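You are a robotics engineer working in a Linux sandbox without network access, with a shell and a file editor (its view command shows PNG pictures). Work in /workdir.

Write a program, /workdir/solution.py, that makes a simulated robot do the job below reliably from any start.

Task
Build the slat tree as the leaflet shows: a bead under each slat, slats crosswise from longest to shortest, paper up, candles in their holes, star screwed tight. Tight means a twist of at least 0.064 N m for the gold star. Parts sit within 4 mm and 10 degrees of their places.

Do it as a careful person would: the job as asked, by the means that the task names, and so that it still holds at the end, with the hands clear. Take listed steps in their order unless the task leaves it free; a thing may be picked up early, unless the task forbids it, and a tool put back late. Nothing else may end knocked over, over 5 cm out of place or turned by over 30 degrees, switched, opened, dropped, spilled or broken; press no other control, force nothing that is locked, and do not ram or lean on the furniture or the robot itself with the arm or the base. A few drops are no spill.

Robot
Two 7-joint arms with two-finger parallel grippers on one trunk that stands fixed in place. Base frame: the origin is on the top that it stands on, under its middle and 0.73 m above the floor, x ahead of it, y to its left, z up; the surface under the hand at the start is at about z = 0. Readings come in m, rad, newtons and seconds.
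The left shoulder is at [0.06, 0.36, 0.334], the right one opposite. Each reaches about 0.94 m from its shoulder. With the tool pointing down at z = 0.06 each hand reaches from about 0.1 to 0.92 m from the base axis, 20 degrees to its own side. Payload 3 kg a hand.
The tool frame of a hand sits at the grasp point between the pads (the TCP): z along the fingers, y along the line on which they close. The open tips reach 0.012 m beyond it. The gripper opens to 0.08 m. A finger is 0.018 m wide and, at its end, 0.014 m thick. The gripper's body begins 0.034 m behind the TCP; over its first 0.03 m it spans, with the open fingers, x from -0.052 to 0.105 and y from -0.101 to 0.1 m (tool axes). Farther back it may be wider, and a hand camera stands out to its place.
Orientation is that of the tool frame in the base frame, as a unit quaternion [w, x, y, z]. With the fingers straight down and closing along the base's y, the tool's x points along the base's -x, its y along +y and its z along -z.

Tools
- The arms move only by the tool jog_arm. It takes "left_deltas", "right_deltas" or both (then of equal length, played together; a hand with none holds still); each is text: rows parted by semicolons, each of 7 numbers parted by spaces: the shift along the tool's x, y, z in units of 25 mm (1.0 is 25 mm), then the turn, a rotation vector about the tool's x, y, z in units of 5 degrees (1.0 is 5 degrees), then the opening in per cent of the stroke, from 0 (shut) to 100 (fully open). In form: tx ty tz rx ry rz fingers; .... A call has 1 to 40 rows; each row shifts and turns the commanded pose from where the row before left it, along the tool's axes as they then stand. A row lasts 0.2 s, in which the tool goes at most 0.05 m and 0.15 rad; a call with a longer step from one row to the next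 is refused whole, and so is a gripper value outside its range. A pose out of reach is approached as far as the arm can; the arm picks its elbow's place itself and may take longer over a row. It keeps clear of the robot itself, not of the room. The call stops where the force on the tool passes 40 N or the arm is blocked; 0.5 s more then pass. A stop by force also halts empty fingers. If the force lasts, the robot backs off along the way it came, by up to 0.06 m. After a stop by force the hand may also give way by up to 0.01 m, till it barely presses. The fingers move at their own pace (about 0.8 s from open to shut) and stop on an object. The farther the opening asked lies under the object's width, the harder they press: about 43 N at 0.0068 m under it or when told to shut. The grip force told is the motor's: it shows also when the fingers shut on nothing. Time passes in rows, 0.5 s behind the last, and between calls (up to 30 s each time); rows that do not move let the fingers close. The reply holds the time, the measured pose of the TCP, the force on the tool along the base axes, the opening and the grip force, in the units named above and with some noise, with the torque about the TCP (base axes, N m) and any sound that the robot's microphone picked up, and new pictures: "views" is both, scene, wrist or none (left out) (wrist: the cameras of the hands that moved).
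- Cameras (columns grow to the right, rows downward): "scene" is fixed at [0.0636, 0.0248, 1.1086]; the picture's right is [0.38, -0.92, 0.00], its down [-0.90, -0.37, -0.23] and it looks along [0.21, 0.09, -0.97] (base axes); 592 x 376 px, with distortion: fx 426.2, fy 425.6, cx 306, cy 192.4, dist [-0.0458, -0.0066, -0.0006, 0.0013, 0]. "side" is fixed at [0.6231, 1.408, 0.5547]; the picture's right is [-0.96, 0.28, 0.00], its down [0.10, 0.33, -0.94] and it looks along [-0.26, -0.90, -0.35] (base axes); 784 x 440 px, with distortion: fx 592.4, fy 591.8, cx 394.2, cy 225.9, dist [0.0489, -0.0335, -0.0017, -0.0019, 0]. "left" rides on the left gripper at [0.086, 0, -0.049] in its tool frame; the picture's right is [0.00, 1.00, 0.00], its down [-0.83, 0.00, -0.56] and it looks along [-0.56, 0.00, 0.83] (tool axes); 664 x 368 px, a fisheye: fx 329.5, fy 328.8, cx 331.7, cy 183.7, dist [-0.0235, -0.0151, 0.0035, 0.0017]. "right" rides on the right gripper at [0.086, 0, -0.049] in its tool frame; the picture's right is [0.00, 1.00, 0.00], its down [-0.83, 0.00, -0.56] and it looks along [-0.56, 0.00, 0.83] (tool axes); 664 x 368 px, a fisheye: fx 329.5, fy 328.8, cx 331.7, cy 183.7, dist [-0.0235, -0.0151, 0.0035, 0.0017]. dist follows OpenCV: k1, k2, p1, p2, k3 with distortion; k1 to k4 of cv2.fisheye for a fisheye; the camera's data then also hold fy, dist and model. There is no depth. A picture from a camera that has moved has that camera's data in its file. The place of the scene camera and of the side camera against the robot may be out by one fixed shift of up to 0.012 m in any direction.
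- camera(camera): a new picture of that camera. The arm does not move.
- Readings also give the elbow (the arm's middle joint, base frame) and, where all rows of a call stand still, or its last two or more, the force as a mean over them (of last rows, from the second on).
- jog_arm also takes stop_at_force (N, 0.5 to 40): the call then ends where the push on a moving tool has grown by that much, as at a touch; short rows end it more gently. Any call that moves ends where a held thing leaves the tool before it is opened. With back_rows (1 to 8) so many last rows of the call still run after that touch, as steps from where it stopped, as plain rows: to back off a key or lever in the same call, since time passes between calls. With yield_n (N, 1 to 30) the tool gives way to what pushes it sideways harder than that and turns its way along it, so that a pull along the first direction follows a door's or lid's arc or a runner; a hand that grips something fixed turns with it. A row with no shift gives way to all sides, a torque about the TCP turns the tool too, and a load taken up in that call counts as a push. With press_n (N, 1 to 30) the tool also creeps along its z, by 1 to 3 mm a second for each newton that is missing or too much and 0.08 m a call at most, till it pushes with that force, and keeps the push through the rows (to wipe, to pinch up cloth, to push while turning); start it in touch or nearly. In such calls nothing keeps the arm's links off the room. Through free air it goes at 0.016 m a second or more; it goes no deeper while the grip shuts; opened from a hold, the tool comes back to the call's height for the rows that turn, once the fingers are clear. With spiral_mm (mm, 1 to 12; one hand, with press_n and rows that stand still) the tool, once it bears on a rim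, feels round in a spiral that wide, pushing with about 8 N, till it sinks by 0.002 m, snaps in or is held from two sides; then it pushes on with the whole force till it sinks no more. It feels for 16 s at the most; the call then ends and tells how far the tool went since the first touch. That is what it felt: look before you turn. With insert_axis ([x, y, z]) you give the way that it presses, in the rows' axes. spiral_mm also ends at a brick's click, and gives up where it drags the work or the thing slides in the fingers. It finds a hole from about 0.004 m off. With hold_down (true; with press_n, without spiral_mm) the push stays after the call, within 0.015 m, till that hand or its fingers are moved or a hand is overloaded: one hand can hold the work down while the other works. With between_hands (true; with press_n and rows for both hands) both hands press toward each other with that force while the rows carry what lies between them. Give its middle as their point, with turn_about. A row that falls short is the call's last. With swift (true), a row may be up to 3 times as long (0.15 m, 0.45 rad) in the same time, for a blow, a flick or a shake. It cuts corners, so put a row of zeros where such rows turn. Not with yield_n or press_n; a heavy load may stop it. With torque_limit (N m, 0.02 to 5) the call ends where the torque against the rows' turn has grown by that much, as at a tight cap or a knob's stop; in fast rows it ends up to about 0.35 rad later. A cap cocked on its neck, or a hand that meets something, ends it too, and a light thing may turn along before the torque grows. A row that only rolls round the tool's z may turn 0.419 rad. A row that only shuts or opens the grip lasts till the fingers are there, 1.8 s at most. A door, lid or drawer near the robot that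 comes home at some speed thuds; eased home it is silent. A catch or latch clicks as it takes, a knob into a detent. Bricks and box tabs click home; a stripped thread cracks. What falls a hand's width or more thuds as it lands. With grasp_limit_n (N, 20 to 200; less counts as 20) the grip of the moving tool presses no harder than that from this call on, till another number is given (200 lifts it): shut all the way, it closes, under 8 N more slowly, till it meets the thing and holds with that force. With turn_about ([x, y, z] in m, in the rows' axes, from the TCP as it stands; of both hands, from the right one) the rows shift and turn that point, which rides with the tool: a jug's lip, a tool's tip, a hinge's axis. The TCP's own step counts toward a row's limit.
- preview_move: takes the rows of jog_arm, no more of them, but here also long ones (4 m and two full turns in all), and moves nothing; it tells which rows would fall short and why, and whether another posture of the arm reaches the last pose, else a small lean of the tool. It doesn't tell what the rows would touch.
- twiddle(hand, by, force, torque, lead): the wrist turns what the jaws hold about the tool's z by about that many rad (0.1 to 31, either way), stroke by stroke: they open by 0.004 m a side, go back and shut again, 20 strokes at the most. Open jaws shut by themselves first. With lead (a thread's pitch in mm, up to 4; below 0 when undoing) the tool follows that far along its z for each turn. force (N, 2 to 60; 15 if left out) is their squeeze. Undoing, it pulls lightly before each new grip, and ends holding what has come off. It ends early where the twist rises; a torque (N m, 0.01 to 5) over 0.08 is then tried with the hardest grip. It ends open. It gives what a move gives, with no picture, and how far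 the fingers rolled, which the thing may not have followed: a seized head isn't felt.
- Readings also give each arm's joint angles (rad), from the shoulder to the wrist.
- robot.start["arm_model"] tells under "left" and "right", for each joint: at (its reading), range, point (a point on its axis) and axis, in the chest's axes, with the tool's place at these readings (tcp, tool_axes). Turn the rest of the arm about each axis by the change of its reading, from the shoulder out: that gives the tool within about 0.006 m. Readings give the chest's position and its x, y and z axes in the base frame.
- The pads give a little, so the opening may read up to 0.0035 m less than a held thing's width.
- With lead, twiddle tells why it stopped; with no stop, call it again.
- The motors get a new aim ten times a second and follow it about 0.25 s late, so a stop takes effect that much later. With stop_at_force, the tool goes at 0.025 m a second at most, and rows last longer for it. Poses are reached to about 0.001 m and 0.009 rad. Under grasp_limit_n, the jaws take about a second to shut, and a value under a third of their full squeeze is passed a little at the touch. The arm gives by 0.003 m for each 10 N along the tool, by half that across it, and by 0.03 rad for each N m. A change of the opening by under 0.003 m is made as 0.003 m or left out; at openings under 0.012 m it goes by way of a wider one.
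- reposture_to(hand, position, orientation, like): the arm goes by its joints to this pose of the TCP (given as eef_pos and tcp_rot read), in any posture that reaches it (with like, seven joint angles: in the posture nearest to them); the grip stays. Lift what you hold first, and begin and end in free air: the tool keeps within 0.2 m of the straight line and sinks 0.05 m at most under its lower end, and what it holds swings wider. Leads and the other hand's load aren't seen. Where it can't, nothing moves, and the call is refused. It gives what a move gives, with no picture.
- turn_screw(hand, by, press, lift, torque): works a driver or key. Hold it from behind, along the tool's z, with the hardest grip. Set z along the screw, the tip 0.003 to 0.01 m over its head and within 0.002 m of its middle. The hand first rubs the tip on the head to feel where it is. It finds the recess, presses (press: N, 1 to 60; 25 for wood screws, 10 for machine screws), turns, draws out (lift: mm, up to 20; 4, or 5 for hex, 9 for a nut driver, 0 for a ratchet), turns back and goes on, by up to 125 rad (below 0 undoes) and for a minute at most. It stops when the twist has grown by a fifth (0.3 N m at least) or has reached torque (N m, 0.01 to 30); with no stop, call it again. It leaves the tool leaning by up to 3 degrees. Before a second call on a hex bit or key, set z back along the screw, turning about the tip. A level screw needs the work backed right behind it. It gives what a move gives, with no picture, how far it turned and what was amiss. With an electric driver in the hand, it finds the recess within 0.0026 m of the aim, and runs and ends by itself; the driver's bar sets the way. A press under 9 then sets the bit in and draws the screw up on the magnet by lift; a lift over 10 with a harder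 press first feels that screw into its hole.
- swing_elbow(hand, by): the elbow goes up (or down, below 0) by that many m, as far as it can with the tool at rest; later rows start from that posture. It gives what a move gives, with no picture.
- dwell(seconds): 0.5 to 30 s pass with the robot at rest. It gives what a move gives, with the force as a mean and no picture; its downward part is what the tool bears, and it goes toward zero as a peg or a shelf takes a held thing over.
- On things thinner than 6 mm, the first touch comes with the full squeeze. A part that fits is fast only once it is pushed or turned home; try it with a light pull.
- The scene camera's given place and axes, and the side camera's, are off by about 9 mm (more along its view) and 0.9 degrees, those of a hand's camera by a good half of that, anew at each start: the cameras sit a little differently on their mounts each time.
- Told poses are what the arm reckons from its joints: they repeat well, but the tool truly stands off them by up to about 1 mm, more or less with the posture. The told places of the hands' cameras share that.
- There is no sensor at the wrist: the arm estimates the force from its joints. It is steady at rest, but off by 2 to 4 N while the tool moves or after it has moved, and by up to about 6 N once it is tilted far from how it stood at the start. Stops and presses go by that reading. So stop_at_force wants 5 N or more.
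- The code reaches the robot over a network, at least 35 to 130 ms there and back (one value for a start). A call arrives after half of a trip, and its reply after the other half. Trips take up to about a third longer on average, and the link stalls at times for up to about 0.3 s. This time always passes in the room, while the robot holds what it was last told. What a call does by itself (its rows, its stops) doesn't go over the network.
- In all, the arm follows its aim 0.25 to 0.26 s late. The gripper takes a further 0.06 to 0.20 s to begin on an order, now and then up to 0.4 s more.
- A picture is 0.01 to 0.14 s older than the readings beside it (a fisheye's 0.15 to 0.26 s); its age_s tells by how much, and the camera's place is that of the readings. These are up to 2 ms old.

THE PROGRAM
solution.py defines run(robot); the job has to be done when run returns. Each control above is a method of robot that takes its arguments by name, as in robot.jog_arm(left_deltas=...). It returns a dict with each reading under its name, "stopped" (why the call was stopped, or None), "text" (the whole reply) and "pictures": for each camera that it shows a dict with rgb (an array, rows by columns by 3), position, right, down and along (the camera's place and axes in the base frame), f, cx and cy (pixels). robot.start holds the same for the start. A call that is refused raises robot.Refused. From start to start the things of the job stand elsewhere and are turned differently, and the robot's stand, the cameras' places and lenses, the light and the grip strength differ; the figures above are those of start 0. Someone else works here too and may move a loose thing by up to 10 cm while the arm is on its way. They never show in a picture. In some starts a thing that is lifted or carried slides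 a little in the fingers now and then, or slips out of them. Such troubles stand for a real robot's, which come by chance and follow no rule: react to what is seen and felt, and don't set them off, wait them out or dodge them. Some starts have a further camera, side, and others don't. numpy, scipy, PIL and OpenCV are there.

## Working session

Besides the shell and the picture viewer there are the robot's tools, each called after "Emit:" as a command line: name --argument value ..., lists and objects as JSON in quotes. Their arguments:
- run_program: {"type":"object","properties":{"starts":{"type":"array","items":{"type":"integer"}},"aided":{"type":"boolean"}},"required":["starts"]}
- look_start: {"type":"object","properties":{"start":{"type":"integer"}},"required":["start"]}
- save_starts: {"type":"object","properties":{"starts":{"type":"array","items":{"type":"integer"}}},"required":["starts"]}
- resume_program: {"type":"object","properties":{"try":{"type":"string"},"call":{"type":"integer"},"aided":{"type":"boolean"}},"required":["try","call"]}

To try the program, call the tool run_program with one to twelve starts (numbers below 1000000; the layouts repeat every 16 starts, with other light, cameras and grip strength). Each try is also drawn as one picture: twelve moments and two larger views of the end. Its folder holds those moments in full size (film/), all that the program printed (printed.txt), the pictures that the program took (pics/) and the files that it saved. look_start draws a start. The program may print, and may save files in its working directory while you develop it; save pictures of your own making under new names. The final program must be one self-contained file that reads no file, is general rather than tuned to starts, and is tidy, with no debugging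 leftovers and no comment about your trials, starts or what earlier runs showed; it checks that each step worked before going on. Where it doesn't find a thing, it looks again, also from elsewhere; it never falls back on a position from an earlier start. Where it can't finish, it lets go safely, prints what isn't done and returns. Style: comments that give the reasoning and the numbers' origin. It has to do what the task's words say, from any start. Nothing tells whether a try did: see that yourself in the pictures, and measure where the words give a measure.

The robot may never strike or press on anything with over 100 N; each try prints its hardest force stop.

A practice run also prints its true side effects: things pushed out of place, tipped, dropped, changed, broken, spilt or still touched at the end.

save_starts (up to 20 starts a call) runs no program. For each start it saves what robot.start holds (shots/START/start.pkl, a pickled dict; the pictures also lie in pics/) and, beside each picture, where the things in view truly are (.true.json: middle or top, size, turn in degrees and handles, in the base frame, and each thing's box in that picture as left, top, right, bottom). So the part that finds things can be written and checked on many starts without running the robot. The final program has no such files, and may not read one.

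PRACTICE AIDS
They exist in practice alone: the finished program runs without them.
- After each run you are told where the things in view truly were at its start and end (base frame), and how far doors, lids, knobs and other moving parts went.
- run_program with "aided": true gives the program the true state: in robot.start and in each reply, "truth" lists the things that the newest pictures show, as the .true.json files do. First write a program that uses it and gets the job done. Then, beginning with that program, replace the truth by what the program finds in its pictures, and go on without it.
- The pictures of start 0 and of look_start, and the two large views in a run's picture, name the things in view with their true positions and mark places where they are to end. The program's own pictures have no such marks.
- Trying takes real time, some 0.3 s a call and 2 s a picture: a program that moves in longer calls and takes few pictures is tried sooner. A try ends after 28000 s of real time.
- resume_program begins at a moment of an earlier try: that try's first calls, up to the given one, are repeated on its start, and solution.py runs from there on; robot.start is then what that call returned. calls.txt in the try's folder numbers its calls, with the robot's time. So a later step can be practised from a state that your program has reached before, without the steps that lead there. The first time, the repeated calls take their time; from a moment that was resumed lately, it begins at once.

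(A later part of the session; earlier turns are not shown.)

Emit:
run_program --starts '[400,402,404,405,406,407,408,409,410,411,412,415]'

```text
start 400: the program ran to its end; ended at 1525 s after 780 calls; force stops 0; side effects: none; picture: runs/046_start400/film.png
truly, at the start (base frame, m): red spacer bead middle [0.317, 0.059, 0.017], turned -56.0 degrees; longest tree slat middle [0.374, 0.5, 0.015], turned -90.0 degrees; red spacer bead middle [0.173, 0.044, 0.012], turned 54.0 degrees; extra long tree slat middle [0.173, 0.491, 0.013], turned 82.0 degrees; red spacer bead middle [0.389, 0.136, 0.017], turned 84.0 degrees; long tree slat middle [0.439, 0.49, 0.015], turned -90.0 degrees; red spacer bead middle [0.175, 0.149, 0.013], turned -88.0 degrees; medium tree slat middle [0.322, 0.551, 0.015], turned -97.0 degrees; red spacer bead middle [0.25, -0.069, 0.017], turned -70.0 degrees; short tree slat middle [0.265, -0.199, 0.015], turned 127.0 degrees; red spacer bead middle [0.48, 0.111, 0.017], turned -25.0 degrees; shortest tree slat middle [0.53, 0.531, 0.015], turned 132.0 degrees; wooden peg candle middle [0.404, 0.07, 0.034], turned -90.0 degrees; wooden peg candle middle [0.404, 0.028, 0.034], turned -90.0 degrees; wooden peg candle middle [0.404, -0.014, 0.034], turned -90.0 degrees; wooden peg candle middle [0.404, -0.056, 0.034], turned -90.0 degrees
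truly, at the end (base frame, m): red spacer bead middle [0.364, 0.234, 0.106], turned -102.0 degrees; longest tree slat middle [0.364, 0.234, 0.066], turned -91.0 degrees; extra long tree slat middle [0.364, 0.234, 0.093], turned -1.0 degrees; long tree slat middle [0.365, 0.234, 0.119], turned -92.0 degrees; red spacer bead middle [0.365, 0.234, 0.133], turned -102.0 degrees; medium tree slat middle [0.365, 0.234, 0.146], turned 179.0 degrees; red spacer bead middle [0.365, 0.234, 0.187], turned -5.0 degrees; short tree slat middle [0.365, 0.234, 0.173], turned -91.0 degrees; red spacer bead middle [0.364, 0.233, 0.079], turned -22.0 degrees; shortest tree slat middle [0.365, 0.234, 0.2], turned 179.0 degrees; wooden peg candle middle [0.363, 0.132, 0.087], turned -65.0 degrees; wooden peg candle middle [0.366, 0.336, 0.086], turned 46.0 degrees; wooden peg candle middle [0.277, 0.235, 0.114], turned 45.0 degrees; wooden peg candle middle [0.451, 0.232, 0.113], turned -131.0 degrees; wooden peg candle middle [0.362, 0.161, 0.14], turned 152.0 degrees; wooden peg candle middle [0.367, 0.306, 0.14], turned 53.0 degrees
The tree is built.

start 402: the program ran to its end; ended at 1297 s after 624 calls; force stops 0; side effects: none; picture: runs/046_start402/film.png
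truly, at the start (base frame, m): red spacer bead middle [0.276, -0.146, 0.017], turned 31.0 degrees; longest tree slat middle [0.374, 0.45, 0.015], turned -90.0 degrees; red spacer bead middle [0.479, 0.049, 0.017], turned 68.0 degrees; extra long tree slat middle [0.207, 0.51, 0.015], turned 68.0 degrees; red spacer bead middle [0.451, -0.175, 0.017], turned -57.0 degrees; long tree slat middle [0.439, 0.44, 0.015], turned -90.0 degrees; red spacer bead middle [0.195, -0.041, 0.017], turned -51.0 degrees; medium tree slat middle [0.309, 0.42, 0.015], turned -90.0 degrees; red spacer bead middle [0.498, 0.156, 0.017], turned 2.0 degrees; short tree slat middle [0.484, -0.06, 0.015], turned -90.0 degrees; red spacer bead middle [0.175, 0.052, 0.013], turned -109.0 degrees; shortest tree slat middle [0.528, 0.427, 0.015], turned -169.0 degrees; wooden peg candle middle [0.404, 0.02, 0.034], turned -90.0 degrees; wooden peg candle middle [0.404, -0.022, 0.034], turned -90.0 degrees; wooden peg candle middle [0.404, -0.064, 0.034], turned -90.0 degrees; wooden peg candle middle [0.404, -0.106, 0.034], turned -90.0 degrees
truly, at the end (base frame, m): red spacer bead middle [0.359, 0.18, 0.16], turned 114.0 degrees; longest tree slat middle [0.359, 0.18, 0.066], turned 90.0 degrees; red spacer bead middle [0.358, 0.18, 0.079], turned 102.0 degrees; extra long tree slat middle [0.359, 0.18, 0.093], turned 0.0 degrees; red spacer bead middle [0.359, 0.18, 0.187], turned 28.0 degrees; long tree slat middle [0.359, 0.18, 0.12], turned 90.0 degrees; red spacer bead middle [0.359, 0.181, 0.133], turned -6.0 degrees; medium tree slat middle [0.359, 0.18, 0.146], turned -180.0 degrees; red spacer bead middle [0.359, 0.18, 0.052], turned -11.0 degrees; short tree slat middle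 [0.359, 0.18, 0.173], turned 90.0 degrees; red spacer bead middle [0.359, 0.18, 0.106], turned 178.0 degrees; shortest tree slat middle [0.359, 0.18, 0.2], turned 0.0 degrees; wooden peg candle middle [0.359, 0.282, 0.087], turned 115.0 degrees; wooden peg candle middle [0.36, 0.077, 0.087], turned 102.0 degrees; wooden peg candle middle [0.272, 0.18, 0.115], turned 46.0 degrees; wooden peg candle middle [0.236, 0.12, 0.014], turned -90.0 degrees
Looking again: the candle's hole is out of the left hand's reach
Looking again: the candle's hole is out of the left hand's reach
Looking again: the candle's hole is out of the left hand's reach
Looking again: the candle's hole is out of the left hand's reach
Looking again: the candle's hole is out of the left hand's reach
Looking again: the candle's hole is out of the left hand's reach
Looking again: the candle's hole is out of the left hand's reach
Looking again: the candle's hole is out of the left hand's reach
Not done: 3 candles aren't in their holes; the star isn't screwed tight

start 404: the program ran to its end; ended at 1478 s after 779 calls; force stops 0; side effects: none; picture: runs/046_start404/film.png
truly, at the start (base frame, m): red spacer bead middle [0.19, 0.102, 0.017], turned -157.0 degrees; longest tree slat middle [0.315, 0.491, 0.015], turned -76.0 degrees; red spacer bead middle [0.484, 0.104, 0.017], turned -84.0 degrees; extra long tree slat middle [0.244, 0.495, 0.015], turned -90.0 degrees; red spacer bead middle [0.466, -0.137, 0.017], turned 57.0 degrees; long tree slat middle [0.45, 0.512, 0.015], turned -104.0 degrees; red spacer bead middle [0.204, -0.154, 0.017], turned 170.0 degrees; medium tree slat middle [0.172, 0.445, 0.012], turned 96.0 degrees; red spacer bead middle [0.178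, -0.054, 0.014], turned 48.0 degrees; short tree slat middle [0.491, -0.036, 0.015], turned 81.0 degrees; red spacer bead middle [0.366, -0.171, 0.017], turned -70.0 degrees; shortest tree slat middle [0.546, 0.531, 0.015], turned -48.0 degrees; wooden peg candle middle [0.404, 0.07, 0.034], turned -90.0 degrees; wooden peg candle middle [0.404, 0.028, 0.034], turned -90.0 degrees; wooden peg candle middle [0.404, -0.014, 0.034], turned -90.0 degrees; wooden peg candle middle [0.404, -0.056, 0.034], turned -90.0 degrees
truly, at the end (base frame, m): red spacer bead middle [0.361, 0.235, 0.079], turned 165.0 degrees; longest tree slat middle [0.362, 0.235, 0.066], turned 91.0 degrees; red spacer bead middle [0.361, 0.236, 0.052], turned -89.0 degrees; extra long tree slat middle [0.361, 0.235, 0.093], turned -179.0 degrees; red spacer bead middle [0.362, 0.235, 0.133], turned 49.0 degrees; long tree slat middle [0.362, 0.235, 0.119], turned -89.0 degrees; red spacer bead middle [0.362, 0.235, 0.187], turned 9.0 degrees; medium tree slat middle [0.362, 0.235, 0.146], turned 1.0 degrees; red spacer bead middle [0.362, 0.235, 0.106], turned 26.0 degrees; short tree slat middle [0.362, 0.235, 0.173], turned 91.0 degrees; red spacer bead middle [0.362, 0.235, 0.16], turned -21.0 degrees; shortest tree slat middle [0.362, 0.235, 0.2], turned 1.0 degrees; wooden peg candle middle [0.359, 0.338, 0.087], turned 47.0 degrees; wooden peg candle middle [0.365, 0.133, 0.087], turned -51.0 degrees; wooden peg candle middle [0.275, 0.233, 0.114], turned 53.0 degrees; wooden peg candle middle [0.448, 0.237, 0.113], turned -118.0 degrees
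The tree is built.

start 405: the program ran to its end; ended at 1293 s after 695 calls; force stops 1, the hardest at 40 N; side effects: none; picture: runs/046_start405/film.png
truly, at the start (base frame, m): red spacer bead middle [0.34, -0.118, 0.017], turned -75.0 degrees; longest tree slat middle [0.375, 0.479, 0.015], turned -96.0 degrees; red spacer bead middle [0.178, -0.047, 0.014], turned -160.0 degrees; extra long tree slat middle [0.23, 0.408, 0.015], turned -105.0 degrees; red spacer bead middle [0.177, 0.035, 0.013], turned -59.0 degrees; long tree slat middle [0.439, 0.44, 0.015], turned -90.0 degrees; red spacer bead middle [0.311, 0.089, 0.017], turned -100.0 degrees; medium tree slat middle [0.309, 0.42, 0.015], turned -90.0 degrees; red spacer bead middle [0.57, -0.09, 0.017], turned -26.0 degrees; short tree slat middle [0.482, -0.11, 0.015], turned -138.0 degrees; red spacer bead middle [0.32, -0.267, 0.013], turned 17.0 degrees; shortest tree slat middle [0.553, 0.423, 0.015], turned -173.0 degrees; wooden peg candle middle [0.404, 0.02, 0.034], turned -90.0 degrees; wooden peg candle middle [0.404, -0.022, 0.034], turned -90.0 degrees; wooden peg candle middle [0.404, -0.064, 0.034], turned -90.0 degrees; wooden peg candle middle [0.404, -0.106, 0.034], turned -90.0 degrees
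truly, at the end (base frame, m): red spacer bead middle [0.359, 0.18, 0.133], turned 37.0 degrees; longest tree slat middle [0.361, 0.181, 0.066], turned 118.0 degrees; red spacer bead middle [0.36, 0.18, 0.106], turned 126.0 degrees; extra long tree slat middle [0.36, 0.181, 0.093], turned -152.0 degrees; red spacer bead middle [0.36, 0.18, 0.079], turned -47.0 degrees; long tree slat middle [0.36, 0.18, 0.119], turned 117.0 degrees; red spacer bead middle [0.36, 0.181, 0.052], turned -95.0 degrees; medium tree slat middle [0.36, 0.18, 0.146], turned -152.0 degrees; red spacer bead middle [0.36, 0.18, 0.16], turned 33.0 degrees; short tree slat middle [0.36, 0.181, 0.173], turned -62.0 degrees; red spacer bead middle [0.36, 0.18, 0.187], turned -141.0 degrees; shortest tree slat middle [0.361, 0.181, 0.2], turned 28.0 degrees; wooden peg candle middle [0.313, 0.272, 0.087], turned 152.0 degrees; wooden peg candle middle [0.408, 0.09, 0.086], turned 127.0 degrees; wooden peg candle middle [0.284, 0.141, 0.115], turned 72.0 degrees; wooden peg candle middle [0.246, -0.028, 0.015], turned 43.0 degrees
Looking again: the candle's hole is out of the left hand's reach
Looking again: the candle's hole is out of the left hand's reach
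Looking again: the candle's hole is out of the left hand's reach
Looking again: the candle's hole is out of the left hand's reach
Looking again: the candle's hole is out of the left hand's reach
Looking again: the candle's hole is out of the left hand's reach
Looking again: the candle's hole is out of the left hand's reach
Looking again: the candle's hole is out of the left hand's reach
Not done: 3 candles aren't in their holes; the star isn't screwed tight

start 406: the program ran to its end; ended at 1715 s after 844 calls; force stops 0; side effects: none; picture: runs/046_start406/film.png
truly, at the start (base frame, m): red spacer bead middle [0.168, 0.086, 0.017], turned -70.0 degrees; longest tree slat middle [0.324, 0.5, 0.015], turned -90.0 degrees; red spacer bead middle [0.234, -0.219, 0.012], turned 169.0 degrees; extra long tree slat middle [0.104, 0.481, 0.013], turned -12.0 degrees; red spacer bead middle [0.305, 0.085, 0.017], turned -145.0 degrees; long tree slat middle [0.389, 0.49, 0.015], turned -90.0 degrees; red spacer bead middle [0.447, -0.166, 0.017], turned 67.0 degrees; medium tree slat middle [0.251, 0.439, 0.015], turned 85.0 degrees; red spacer bead middle [0.214, 0.2, 0.017], turned -15.0 degrees; short tree slat middle [0.326, -0.221, 0.013], turned 139.0 degrees; red spacer bead middle [0.139, -0.069, 0.017], turned -162.0 degrees; shortest tree slat middle [0.49, 0.512, 0.015], turned -82.0 degrees; wooden peg candle middle [0.354, 0.07, 0.034], turned -90.0 degrees; wooden peg candle middle [0.354, 0.028, 0.034], turned -90.0 degrees; wooden peg candle middle [0.354, -0.014, 0.034], turned -90.0 degrees; wooden peg candle middle [0.354, -0.056, 0.034], turned -90.0 degrees
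truly, at the end (base frame, m): red spacer bead middle [0.312, 0.233, 0.106], turned 2.0 degrees; longest tree slat middle [0.311, 0.232, 0.066], turned 88.0 degrees; red spacer bead middle [0.312, 0.232, 0.187], turned -2.0 degrees; extra long tree slat middle [0.312, 0.232, 0.093], turned -1.0 degrees; red spacer bead middle [0.312, 0.232, 0.079], turned 6.0 degrees; long tree slat middle [0.312, 0.232, 0.119], turned 89.0 degrees; red spacer bead middle [0.311, 0.232, 0.16], turned 135.0 degrees; medium tree slat middle [0.312, 0.232, 0.146], turned -1.0 degrees; red spacer bead middle [0.311, 0.231, 0.052], turned 29.0 degrees; short tree slat middle [0.311, 0.232, 0.173], turned -91.0 degrees; red spacer bead middle [0.312, 0.232, 0.133], turned -97.0 degrees; shortest tree slat middle [0.311, 0.232, 0.2], turned 179.0 degrees; wooden peg candle middle [0.314, 0.334, 0.087], turned 29.0 degrees; wooden peg candle middle [0.308, 0.13, 0.087], turned -42.0 degrees; wooden peg candle middle [0.399, 0.231, 0.113], turned -139.0 degrees; wooden peg candle middle [0.225, 0.233, 0.113], turned 26.0 degrees
Looking again: the candle's hole is out of the left hand's reach
The tree is built.

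start 407: the program ran to its end; ended at 1602 s after 809 calls; force stops 0; side effects: none; picture: runs/046_start407/film.png
truly, at the start (base frame, m): red spacer bead middle [0.243, 0.241, 0.017], turned 141.0 degrees; longest tree slat middle [0.374, 0.55, 0.015], turned -90.0 degrees; red spacer bead middle [0.234, 0.11, 0.017], turned -85.0 degrees; extra long tree slat middle [0.176, 0.543, 0.014], turned 39.0 degrees; red spacer bead middle [0.52, -0.068, 0.017], turned 161.0 degrees; long tree slat middle [0.439, 0.54, 0.015], turned -90.0 degrees; red spacer bead middle [0.491, 0.374, 0.017], turned -33.0 degrees; medium tree slat middle [0.309, 0.52, 0.015], turned -90.0 degrees; red spacer bead middle [0.242, 0.06, 0.017], turned -117.0 degrees; short tree slat middle [0.285, -0.087, 0.015], turned 145.0 degrees; red spacer bead middle [0.177, 0.089, 0.013], turned -157.0 degrees; shortest tree slat middle [0.564, 0.576, 0.015], turned -25.0 degrees; wooden peg candle middle [0.404, 0.12, 0.034], turned -90.0 degrees; wooden peg candle middle [0.404, 0.078, 0.034], turned -90.0 degrees; wooden peg candle middle [0.404, 0.036, 0.034], turned -90.0 degrees; wooden peg candle middle [0.404, -0.006, 0.034], turned -90.0 degrees
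truly, at the end (base frame, m): red spacer bead middle [0.361, 0.278, 0.052], turned 92.0 degrees; longest tree slat middle [0.362, 0.278, 0.066], turned -91.0 degrees; red spacer bead middle [0.361, 0.278, 0.106], turned -158.0 degrees; extra long tree slat middle [0.361, 0.278, 0.093], turned 0.0 degrees; red spacer bead middle [0.361, 0.277, 0.187], turned -155.0 degrees; long tree slat middle [0.361, 0.278, 0.119], turned -91.0 degrees; red spacer bead middle [0.362, 0.277, 0.079], turned -57.0 degrees; medium tree slat middle [0.361, 0.278, 0.146], turned 179.0 degrees; red spacer bead middle [0.361, 0.277, 0.133], turned -175.0 degrees; short tree slat middle [0.361, 0.278, 0.173], turned 89.0 degrees; red spacer bead middle [0.361, 0.277, 0.16], turned 116.0 degrees; shortest tree slat middle [0.362, 0.278, 0.2], turned 179.0 degrees; wooden peg candle middle [0.361, 0.175, 0.087], turned -61.0 degrees; wooden peg candle middle [0.363, 0.38, 0.086], turned 62.0 degrees; wooden peg candle middle [0.274, 0.278, 0.113], turned 44.0 degrees; wooden peg candle middle [0.448, 0.277, 0.113], turned 148.0 degrees
The tree is built.

start 408: the program ran to its end; ended at 1689 s after 841 calls; force stops 0; side effects: none; picture: runs/046_start408/film.png
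truly, at the start (base frame, m): red spacer bead middle [0.212, 0.229, 0.017], turned -138.0 degrees; longest tree slat middle [0.324, 0.55, 0.015], turned -90.0 degrees; red spacer bead middle [0.214, 0.105, 0.017], turned 51.0 degrees; extra long tree slat middle [0.137, 0.578, 0.015], turned 76.0 degrees; red spacer bead middle [0.299, 0.147, 0.017], turned 107.0 degrees; long tree slat middle [0.389, 0.54, 0.015], turned -90.0 degrees; red spacer bead middle [0.222, -0.102, 0.017], turned -6.0 degrees; medium tree slat middle [0.259, 0.52, 0.015], turned -90.0 degrees; red spacer bead middle [0.285, -0.167, 0.013], turned -42.0 degrees; short tree slat middle [0.468, 0.026, 0.015], turned 17.0 degrees; red spacer bead middle [0.224, 0.162, 0.017], turned 91.0 degrees; shortest tree slat middle [0.511, 0.568, 0.015], turned 33.0 degrees; wooden peg candle middle [0.354, 0.12, 0.034], turned -90.0 degrees; wooden peg candle middle [0.354, 0.078, 0.034], turned -90.0 degrees; wooden peg candle middle [0.354, 0.036, 0.034], turned -90.0 degrees; wooden peg candle middle [0.354, -0.006, 0.034], turned -90.0 degrees
truly, at the end (base frame, m): red spacer bead middle [0.308, 0.276, 0.052], turned 49.0 degrees; longest tree slat middle [0.307, 0.277, 0.066], turned -91.0 degrees; red spacer bead middle [0.308, 0.276, 0.106], turned -159.0 degrees; extra long tree slat middle [0.308, 0.276, 0.093], turned 179.0 degrees; red spacer bead middle [0.308, 0.276, 0.133], turned -53.0 degrees; long tree slat middle [0.308, 0.277, 0.119], turned -90.0 degrees; red spacer bead middle [0.307, 0.276, 0.16], turned 164.0 degrees; medium tree slat middle [0.308, 0.276, 0.146], turned 0.0 degrees; red spacer bead middle [0.308, 0.276, 0.187], turned -52.0 degrees; short tree slat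 middle [0.308, 0.276, 0.173], turned -91.0 degrees; red spacer bead middle [0.308, 0.276, 0.079], turned -85.0 degrees; shortest tree slat middle [0.308, 0.276, 0.2], turned 179.0 degrees; wooden peg candle middle [0.305, 0.175, 0.086], turned -136.0 degrees; wooden peg candle middle [0.31, 0.379, 0.087], turned 126.0 degrees; wooden peg candle middle [0.395, 0.274, 0.114], turned -139.0 degrees; wooden peg candle middle [0.221, 0.278, 0.113], turned 48.0 degrees
The tree is built.

start 409: the program ran to its end; ended at 967 s after 370 calls; force stops 0; side effects: none; picture: runs/046_start409/film.png
truly, at the start (base frame, m): red spacer bead middle [0.176, 0.236, 0.013], turned 130.0 degrees; longest tree slat middle [0.374, 0.55, 0.015], turned -90.0 degrees; red spacer bead middle [0.426, -0.141, 0.017], turned -120.0 degrees; extra long tree slat middle [0.239, 0.577, 0.015], turned 84.0 degrees; red spacer bead middle [0.174, 0.153, 0.012], turned -84.0 degrees; long tree slat middle [0.143, 0.524, 0.006], turned -84.0 degrees; red spacer bead middle [0.352, 0.115, 0.017], turned -94.0 degrees; medium tree slat middle [0.324, 0.648, 0.015], turned -92.0 degrees; red spacer bead middle [0.24, 0.181, 0.017], turned 171.0 degrees; short tree slat middle [0.327, -0.17, 0.013], turned -15.0 degrees; red spacer bead middle [0.2, 0.069, 0.017], turned 145.0 degrees; shortest tree slat middle [0.504, 0.5, 0.015], turned -90.0 degrees; wooden peg candle middle [0.404, 0.12, 0.034], turned -90.0 degrees; wooden peg candle middle [0.404, 0.078, 0.034], turned -90.0 degrees; wooden peg candle middle [0.404, 0.036, 0.034], turned -90.0 degrees; wooden peg candle middle [0.404, -0.006, 0.034], turned -90.0 degrees
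truly, at the end (base frame, m): red spacer bead middle [0.358, 0.28, 0.079], turned 54.0 degrees; longest tree slat middle [0.359, 0.28, 0.066], turned -90.0 degrees; red spacer bead middle [0.426, -0.141, 0.017], turned -120.0 degrees; extra long tree slat middle [0.239, 0.577, 0.015], turned 84.0 degrees; red spacer bead middle [0.174, 0.153, 0.012], turned -84.0 degrees; long tree slat middle [0.143, 0.524, 0.006], turned -84.0 degrees; red spacer bead middle [0.363, 0.17, 0.017], turned -103.0 degrees; medium tree slat middle [0.324, 0.648, 0.015], turned -92.0 degrees; red spacer bead middle [0.36, 0.279, 0.052], turned 136.0 degrees; short tree slat middle [0.327, -0.17, 0.013], turned -15.0 degrees; red spacer bead middle [0.2, 0.069, 0.017], turned 145.0 degrees; shortest tree slat middle [0.504, 0.5, 0.015], turned -90.0 degrees; wooden peg candle middle [0.404, 0.12, 0.034], turned -90.0 degrees; wooden peg candle middle [0.404, 0.078, 0.034], turned -90.0 degrees; wooden peg candle middle [0.404, 0.036, 0.034], turned -90.0 degrees; wooden peg candle middle [0.404, -0.006, 0.034], turned -90.0 degrees
Looking again: the fingers missed the bead
Looking again: the bead is out of both hands' reach
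Looking again: the bead is out of both hands' reach
Looking again: the bead is out of both hands' reach
Looking again: the bead is out of both hands' reach
Looking again: the bead is out of both hands' reach
Looking again: the bead is out of both hands' reach
Looking again: the bead is out of both hands' reach
Looking again: the bead is out of both hands' reach
Not done: 9 beads and slats aren't on the rod; 6 candles aren't in their holes; the star isn't screwed tight

start 410: the program ran to its end; ended at 1764 s after 906 calls; force stops 0; side effects: none; picture: runs/046_start410/film.png
truly, at the start (base frame, m): red spacer bead middle [0.337, -0.197, 0.017], turned -171.0 degrees; longest tree slat middle [0.324, 0.5, 0.015], turned -90.0 degrees; red spacer bead middle [0.392, 0.03, 0.017], turned -94.0 degrees; extra long tree slat middle [0.133, 0.534, 0.015], turned -111.0 degrees; red spacer bead middle [0.127, -0.132, 0.013], turned 110.0 degrees; long tree slat middle [0.419, 0.496, 0.015], turned 89.0 degrees; red spacer bead middle [0.232, -0.078, 0.017], turned 51.0 degrees; medium tree slat middle [0.259, 0.47, 0.015], turned -90.0 degrees; red spacer bead middle [0.483, -0.061, 0.017], turned -54.0 degrees; short tree slat middle [0.435, -0.141, 0.015], turned 35.0 degrees; red spacer bead middle [0.174, -0.205, 0.017], turned 1.0 degrees; shortest tree slat middle [0.519, 0.5, 0.015], turned -118.0 degrees; wooden peg candle middle [0.354, 0.07, 0.034], turned -90.0 degrees; wooden peg candle middle [0.354, 0.028, 0.034], turned -90.0 degrees; wooden peg candle middle [0.354, -0.014, 0.034], turned -90.0 degrees; wooden peg candle middle [0.354, -0.056, 0.034], turned -90.0 degrees
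truly, at the end (base frame, m): red spacer bead middle [0.311, 0.226, 0.16], turned -141.0 degrees; longest tree slat middle [0.31, 0.226, 0.066], turned 86.0 degrees; red spacer bead middle [0.31, 0.226, 0.052], turned -116.0 degrees; extra long tree slat middle [0.31, 0.226, 0.093], turned 176.0 degrees; red spacer bead middle [0.311, 0.226, 0.133], turned 44.0 degrees; long tree slat middle [0.31, 0.226, 0.119], turned -94.0 degrees; red spacer bead middle [0.311, 0.226, 0.079], turned 50.0 degrees; medium tree slat middle [0.31, 0.226, 0.146], turned 176.0 degrees; red spacer bead middle [0.31, 0.226, 0.106], turned -59.0 degrees; short tree slat middle [0.31, 0.226, 0.173], turned 86.0 degrees; red spacer bead middle [0.31, 0.226, 0.187], turned -106.0 degrees; shortest tree slat middle [0.311, 0.226, 0.2], turned 175.0 degrees; wooden peg candle middle [0.317, 0.328, 0.086], turned 41.0 degrees; wooden peg candle middle [0.304, 0.124, 0.087], turned 133.0 degrees; wooden peg candle middle [0.223, 0.232, 0.114], turned 37.0 degrees; wooden peg candle middle [0.397, 0.22, 0.113], turned 149.0 degrees
Looking again: the 200 mm slat slipped out of the fingers
Looking again: the candle's hole is out of the left hand's reach
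The tree is built.

start 411: the program ran to its end; ended at 1586 s after 808 calls; force stops 0; side effects: none; picture: runs/046_start411/film.png
truly, at the start (base frame, m): red spacer bead middle [0.376, -0.131, 0.017], turned 155.0 degrees; longest tree slat middle [0.157, 0.512, 0.012], turned -72.0 degrees; red spacer bead middle [0.322, 0.132, 0.017], turned 9.0 degrees; extra long tree slat middle [0.244, 0.545, 0.015], turned -90.0 degrees; red spacer bead middle [0.358, 0.038, 0.017], turned 107.0 degrees; long tree slat middle [0.439, 0.54, 0.015], turned -90.0 degrees; red spacer bead middle [0.223, -0.085, 0.017], turned -27.0 degrees; medium tree slat middle [0.309, 0.52, 0.015], turned -90.0 degrees; red spacer bead middle [0.494, 0.135, 0.017], turned 43.0 degrees; short tree slat middle [0.479, -0.058, 0.015], turned 42.0 degrees; red spacer bead middle [0.317, -0.098, 0.017], turned -18.0 degrees; shortest tree slat middle [0.58, 0.561, 0.015], turned -52.0 degrees; wooden peg candle middle [0.404, 0.12, 0.034], turned -90.0 degrees; wooden peg candle middle [0.404, 0.078, 0.034], turned -90.0 degrees; wooden peg candle middle [0.404, 0.036, 0.034], turned -90.0 degrees; wooden peg candle middle [0.404, -0.006, 0.034], turned -90.0 degrees
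truly, at the end (base frame, m): red spacer bead middle [0.361, 0.276, 0.187], turned 41.0 degrees; longest tree slat middle [0.361, 0.276, 0.066], turned 89.0 degrees; red spacer bead middle [0.36, 0.276, 0.052], turned 41.0 degrees; extra long tree slat middle [0.361, 0.276, 0.093], turned 180.0 degrees; red spacer bead middle [0.361, 0.276, 0.106], turned 159.0 degrees; long tree slat middle [0.361, 0.276, 0.119], turned -91.0 degrees; red spacer bead middle [0.361, 0.275, 0.16], turned -95.0 degrees; medium tree slat middle [0.361, 0.276, 0.146], turned 179.0 degrees; red spacer bead middle [0.361, 0.276, 0.079], turned 47.0 degrees; short tree slat middle [0.361, 0.276, 0.173], turned 89.0 degrees; red spacer bead middle [0.361, 0.276, 0.133], turned -54.0 degrees; shortest tree slat middle [0.361, 0.276, 0.2], turned 180.0 degrees; wooden peg candle middle [0.363, 0.378, 0.086], turned 64.0 degrees; wooden peg candle middle [0.359, 0.174, 0.086], turned -54.0 degrees; wooden peg candle middle [0.274, 0.276, 0.115], turned 40.0 degrees; wooden peg candle middle [0.448, 0.275, 0.113], turned 150.0 degrees
The tree is built.

start 412: the program ran to its end; ended at 1489 s after 775 calls; force stops 0; side effects: none; picture: runs/046_start412/film.png
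truly, at the start (base frame, m): red spacer bead middle [0.405, 0.082, 0.017], turned -78.0 degrees; longest tree slat middle [0.374, 0.45, 0.015], turned -90.0 degrees; red spacer bead middle [0.177, -0.022, 0.013], turned 56.0 degrees; extra long tree slat middle [0.244, 0.445, 0.015], turned -90.0 degrees; red spacer bead middle [0.399, -0.253, 0.017], turned -79.0 degrees; long tree slat middle [0.451, 0.425, 0.015], turned 88.0 degrees; red spacer bead middle [0.277, 0.048, 0.017], turned 173.0 degrees; medium tree slat middle [0.186, 0.412, 0.015], turned -81.0 degrees; red spacer bead middle [0.185, -0.164, 0.017], turned -95.0 degrees; short tree slat middle [0.498, -0.153, 0.015], turned 26.0 degrees; red spacer bead middle [0.344, -0.03, 0.017], turned 18.0 degrees; shortest tree slat middle [0.566, 0.476, 0.015], turned 89.0 degrees; wooden peg candle middle [0.404, 0.02, 0.034], turned -90.0 degrees; wooden peg candle middle [0.404, -0.022, 0.034], turned -90.0 degrees; wooden peg candle middle [0.404, -0.064, 0.034], turned -90.0 degrees; wooden peg candle middle [0.404, -0.106, 0.034], turned -90.0 degrees
truly, at the end (base frame, m): red spacer bead middle [0.361, 0.187, 0.052], turned -46.0 degrees; longest tree slat middle [0.362, 0.188, 0.066], turned 90.0 degrees; red spacer bead middle [0.362, 0.188, 0.133], turned 59.0 degrees; extra long tree slat middle [0.362, 0.188, 0.093], turned 180.0 degrees; red spacer bead middle [0.362, 0.188, 0.187], turned 87.0 degrees; long tree slat middle [0.362, 0.188, 0.119], turned -90.0 degrees; red spacer bead middle [0.363, 0.188, 0.079], turned 142.0 degrees; medium tree slat middle [0.362, 0.188, 0.146], turned 180.0 degrees; red spacer bead middle [0.362, 0.188, 0.16], turned -42.0 degrees; short tree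 slat middle [0.362, 0.188, 0.173], turned -90.0 degrees; red spacer bead middle [0.362, 0.188, 0.106], turned -16.0 degrees; shortest tree slat middle [0.362, 0.188, 0.2], turned 179.0 degrees; wooden peg candle middle [0.362, 0.291, 0.086], turned 117.0 degrees; wooden peg candle middle [0.363, 0.086, 0.087], turned -127.0 degrees; wooden peg candle middle [0.275, 0.188, 0.115], turned 40.0 degrees; wooden peg candle middle [0.449, 0.188, 0.113], turned -137.0 degrees
The tree is built.

start 415: the program ran to its end; ended at 1491 s after 810 calls; force stops 0; side effects: none; picture: runs/046_start415/film.png
truly, at the start (base frame, m): red spacer bead middle [0.451, -0.018, 0.017], turned -10.0 degrees; longest tree slat middle [0.186, 0.323, 0.015], turned -83.0 degrees; red spacer bead middle [0.302, -0.137, 0.017], turned -13.0 degrees; extra long tree slat middle [0.244, 0.395, 0.015], turned -90.0 degrees; red spacer bead middle [0.493, 0.054, 0.017], turned -125.0 degrees; long tree slat middle [0.447, 0.445, 0.015], turned 91.0 degrees; red spacer bead middle [0.194, 0.082, 0.017], turned -39.0 degrees; medium tree slat middle [0.309, 0.37, 0.015], turned -90.0 degrees; red spacer bead middle [0.36, -0.097, 0.017], turned 150.0 degrees; short tree slat middle [0.56, -0.185, 0.015], turned -38.0 degrees; red spacer bead middle [0.337, 0.038, 0.017], turned 83.0 degrees; shortest tree slat middle [0.52, 0.404, 0.015], turned -134.0 degrees; wooden peg candle middle [0.404, -0.03, 0.034], turned -90.0 degrees; wooden peg candle middle [0.404, -0.072, 0.034], turned -90.0 degrees; wooden peg candle middle [0.404, -0.114, 0.034], turned -90.0 degrees; wooden peg candle middle [0.404, -0.156, 0.034], turned -90.0 degrees
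truly, at the end (base frame, m): red spacer bead middle [0.362, 0.129, 0.133], turned -3.0 degrees; longest tree slat middle [0.361, 0.129, 0.066], turned 89.0 degrees; red spacer bead middle [0.361, 0.129, 0.187], turned -84.0 degrees; extra long tree slat middle [0.361, 0.129, 0.093], turned 178.0 degrees; red spacer bead middle [0.361, 0.129, 0.079], turned -121.0 degrees; long tree slat middle [0.361, 0.129, 0.12], turned -91.0 degrees; red spacer bead middle [0.361, 0.129, 0.106], turned -55.0 degrees; medium tree slat middle [0.361, 0.129, 0.146], turned 179.0 degrees; red spacer bead middle [0.361, 0.129, 0.16], turned -162.0 degrees; short tree slat middle [0.361, 0.129, 0.173], turned -91.0 degrees; shortest tree slat middle [0.361, 0.129, 0.2], turned 178.0 degrees; wooden peg candle middle [0.364, 0.231, 0.087], turned 115.0 degrees; wooden peg candle middle [0.359, 0.027, 0.087], turned 112.0 degrees; wooden peg candle middle [0.274, 0.132, 0.114], turned 46.0 degrees; wooden peg candle middle [0.448, 0.126, 0.113], turned -134.0 degrees; wooden peg candle middle [0.363, 0.201, 0.14], turned -50.0 degrees
Looking again: the tree's foot isn't to be seen
The tree is built.
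```

```bash
cd /workdir; ls runs/046_start402 runs/046_start402/pics | head -30; ls runs/046_start402/pics | wc -l; grep -n "" runs/046_start402/calls.txt | sed -n '380,450p' | awk '{printf "%s %s %s; ", $1,$2,$4}'; echo; ls runs/046_start402/pics | tail -150 | grep png | tr '\n' ' '
```

```text
runs/046_start402:
calls.txt
film
film.png
pics
printed.txt
solution.py

runs/046_start402/pics:
000_left.json
000_left.png
000_right.json
000_right.png
000_scene.json
000_scene.png
000_side.json
000_side.png
006_left.json
006_left.png
009_right.json
009_right.png
014_left.json
014_left.png
018_left.json
018_left.png
022_left.json
022_left.png
026_left.json
026_left.png
032_right.json
266
380:380 753.5 reposture_to; 381:381 754.5 jog_arm; 382:382 758.5 reposture_to; 383:383 760.1 reposture_to; 384:384 762.8 reposture_to; 385:385 764.0 dwell; 386:386 764.1 camera; 387:387 765.0 jog_arm; 388:388 770.6 jog_arm; 389:389 771.8 jog_arm; 390:390 773.3 jog_arm; 391:391 775.7 reposture_to; 392:392 776.7 reposture_to; 393:393 777.9 dwell; 394:394 778.0 camera; 395:395 779.1 jog_arm; 396:396 780.3 jog_arm; 397:397 781.4 dwell; 398:398 781.5 camera; 399:399 782.6 jog_arm; 400:400 783.5 jog_arm; 401:401 787.0 jog_arm; 402:402 787.8 jog_arm; 403:403 788.9 dwell; 404:404 789.0 camera; 405:405 790.9 jog_arm; 406:406 792.0 dwell; 407:407 792.1 camera; 408:408 796.2 reposture_to; 409:409 797.3 dwell; 410:410 797.4 camera; 411:411 801.7 reposture_to; 412:412 806.6 reposture_to; 413:413 807.7 dwell; 414:414 807.9 camera; 415:415 810.8 reposture_to; 416:416 811.9 dwell; 417:417 812.0 camera; 418:418 819.4 reposture_to; 419:419 820.5 dwell; 420:420 820.6 camera; 421:421 824.7 reposture_to; 422:422 825.8 dwell; 423:423 825.9 camera; 424:424 830.0 reposture_to; 425:425 832.3 reposture_to; 426:426 834.6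 reposture_to; 427:427 835.8 dwell; 428:428 835.9 camera; 429:429 842.3 reposture_to; 430:430 843.4 dwell; 431:431 843.5 camera; 432:432 847.0 reposture_to; 433:433 848.6 reposture_to; 434:434 849.7 dwell; 435:435 849.8 camera; 436:436 853.7 reposture_to; 437:437 854.8 dwell; 438:438 854.9 camera; 439:439 859.8 reposture_to; 440:440 863.2 reposture_to; 441:441 865.0 reposture_to; 442:442 866.1 dwell; 443:443 866.2 camera; 444:444 870.0 reposture_to; 445:445 871.1 dwell; 446:446 871.3 camera; 447:447 878.6 reposture_to; 448:448 879.7 dwell; 449:449 879.9 camera; 450:450 883.9 reposture_to; 
359_right.png 365_right.png 369_right.png 373_right.png 382_right.png 387_right.png 392_right.png 396_right.png 400_right.png 410_right.png 414_right.png 419_right.png 423_right.png 432_left.png 440_left.png 444_left.png 450_left.png 453_left.png 456_right.png 461_left.png 464_left.png 467_left.png 470_left.png 475_right.png 478_right.png 483_right.png 486_right.png 491_left.png 494_left.png 497_left.png 500_left.png 506_right.png 509_right.png 513_right.png 516_right.png 521_left.png 524_left.png 527_left.png 531_left.png 536_right.png 539_right.png 543_right.png 546_right.png 551_left.png 554_left.png 558_left.png 561_left.png 566_right.png 569_right.png 573_right.png 576_right.png 581_left.png 584_left.png 588_left.png 591_left.png 596_right.png 599_right.png 603_right.png 606_right.png 611_left.png 614_left.png 618_left.png 621_left.png 626_right.png 629_right.png 633_right.png 636_right.png 641_left.png 644_left.png 647_left.png 651_left.png 656_right.png 659_right.png 663_right.png 666_right.png 
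```

```bash
cd /workdir && cat > tmp/pics.py <<'E'
import sys,cv2,numpy as np,glob
ims=[]
for a in sys.argv[1:]:
    r,n=a.split('/'); f=glob.glob('/workdir/runs/%s/pics/%03d_*.png'%(r.replace('.','_start'),int(n)))[0]
    im=cv2.imread(f); cv2.putText(im,a+f[-9:-4],(5,15),0,.5,(0,255,255)); ims.append(im)
while len(ims)%2: ims.append(0*ims[0])
cv2.imwrite('/workdir/tmp/a.png',np.vstack([np.hstack(ims[i:i+2]) for i in range(0,len(ims),2)]))
E
python tmp/pics.py 046.402/432 046.402/440 046.402/444 046.402/450 046.402/453 046.402/456; for s in 405 406 410; do ls runs/046_start$s/pics | grep png | awk -F_ '$1>340 && $1<640' | sed 's/.png//; s/_left/l/; s/_right/r/' | tr '\n' ' '; echo; echo; done
```

```text
343l 349l 355l 364l 371l 377r 386r 390r 395r 398r 402r 406r 416r 420r 425r 428r 432r 437r 446r 450r 455r 460r 468l 476l 480l 487l 490l 493r 497l 500l 503l 506l 512r 515r 519r 522r 527r 534r 540l 544l 547l 553l 556l 559r 563l 566l 570l 573l 578r 581r 585r 588r 593l 596l 600l 603l 608r 611r 615r 618r 623l 626l 630l 633l 638r 

341l 346l 355l 361l 366l 374l 377l 380l 384l 389r 393r 397r 400r 406l 410l 415l 419l 425r 434r 438r 443r 447r 451r 460r 464r 469r 473r 479r 486r 491r 501r 505r 510r 514r 521r 528r 534l 543l 547l 552l 556l 562r 569r 573r 579r 583r 589r 596r 601r 613r 615l 617l 628l 631r 637l 

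342r 351r 358r 362r 371r 377r 384l 392l 398l 403l 412l 418l 424l 432l 435l 438l 441l 447r 451r 455r 458r 463r 471r 476l 480l 485l 489l 495r 504r 508r 513r 517r 524r 531r 536r 546r 550r 555r 559r 567l 575l 580l 585l 589l 596r 604r 609r 617r 621r 626r 630r 635r 
```

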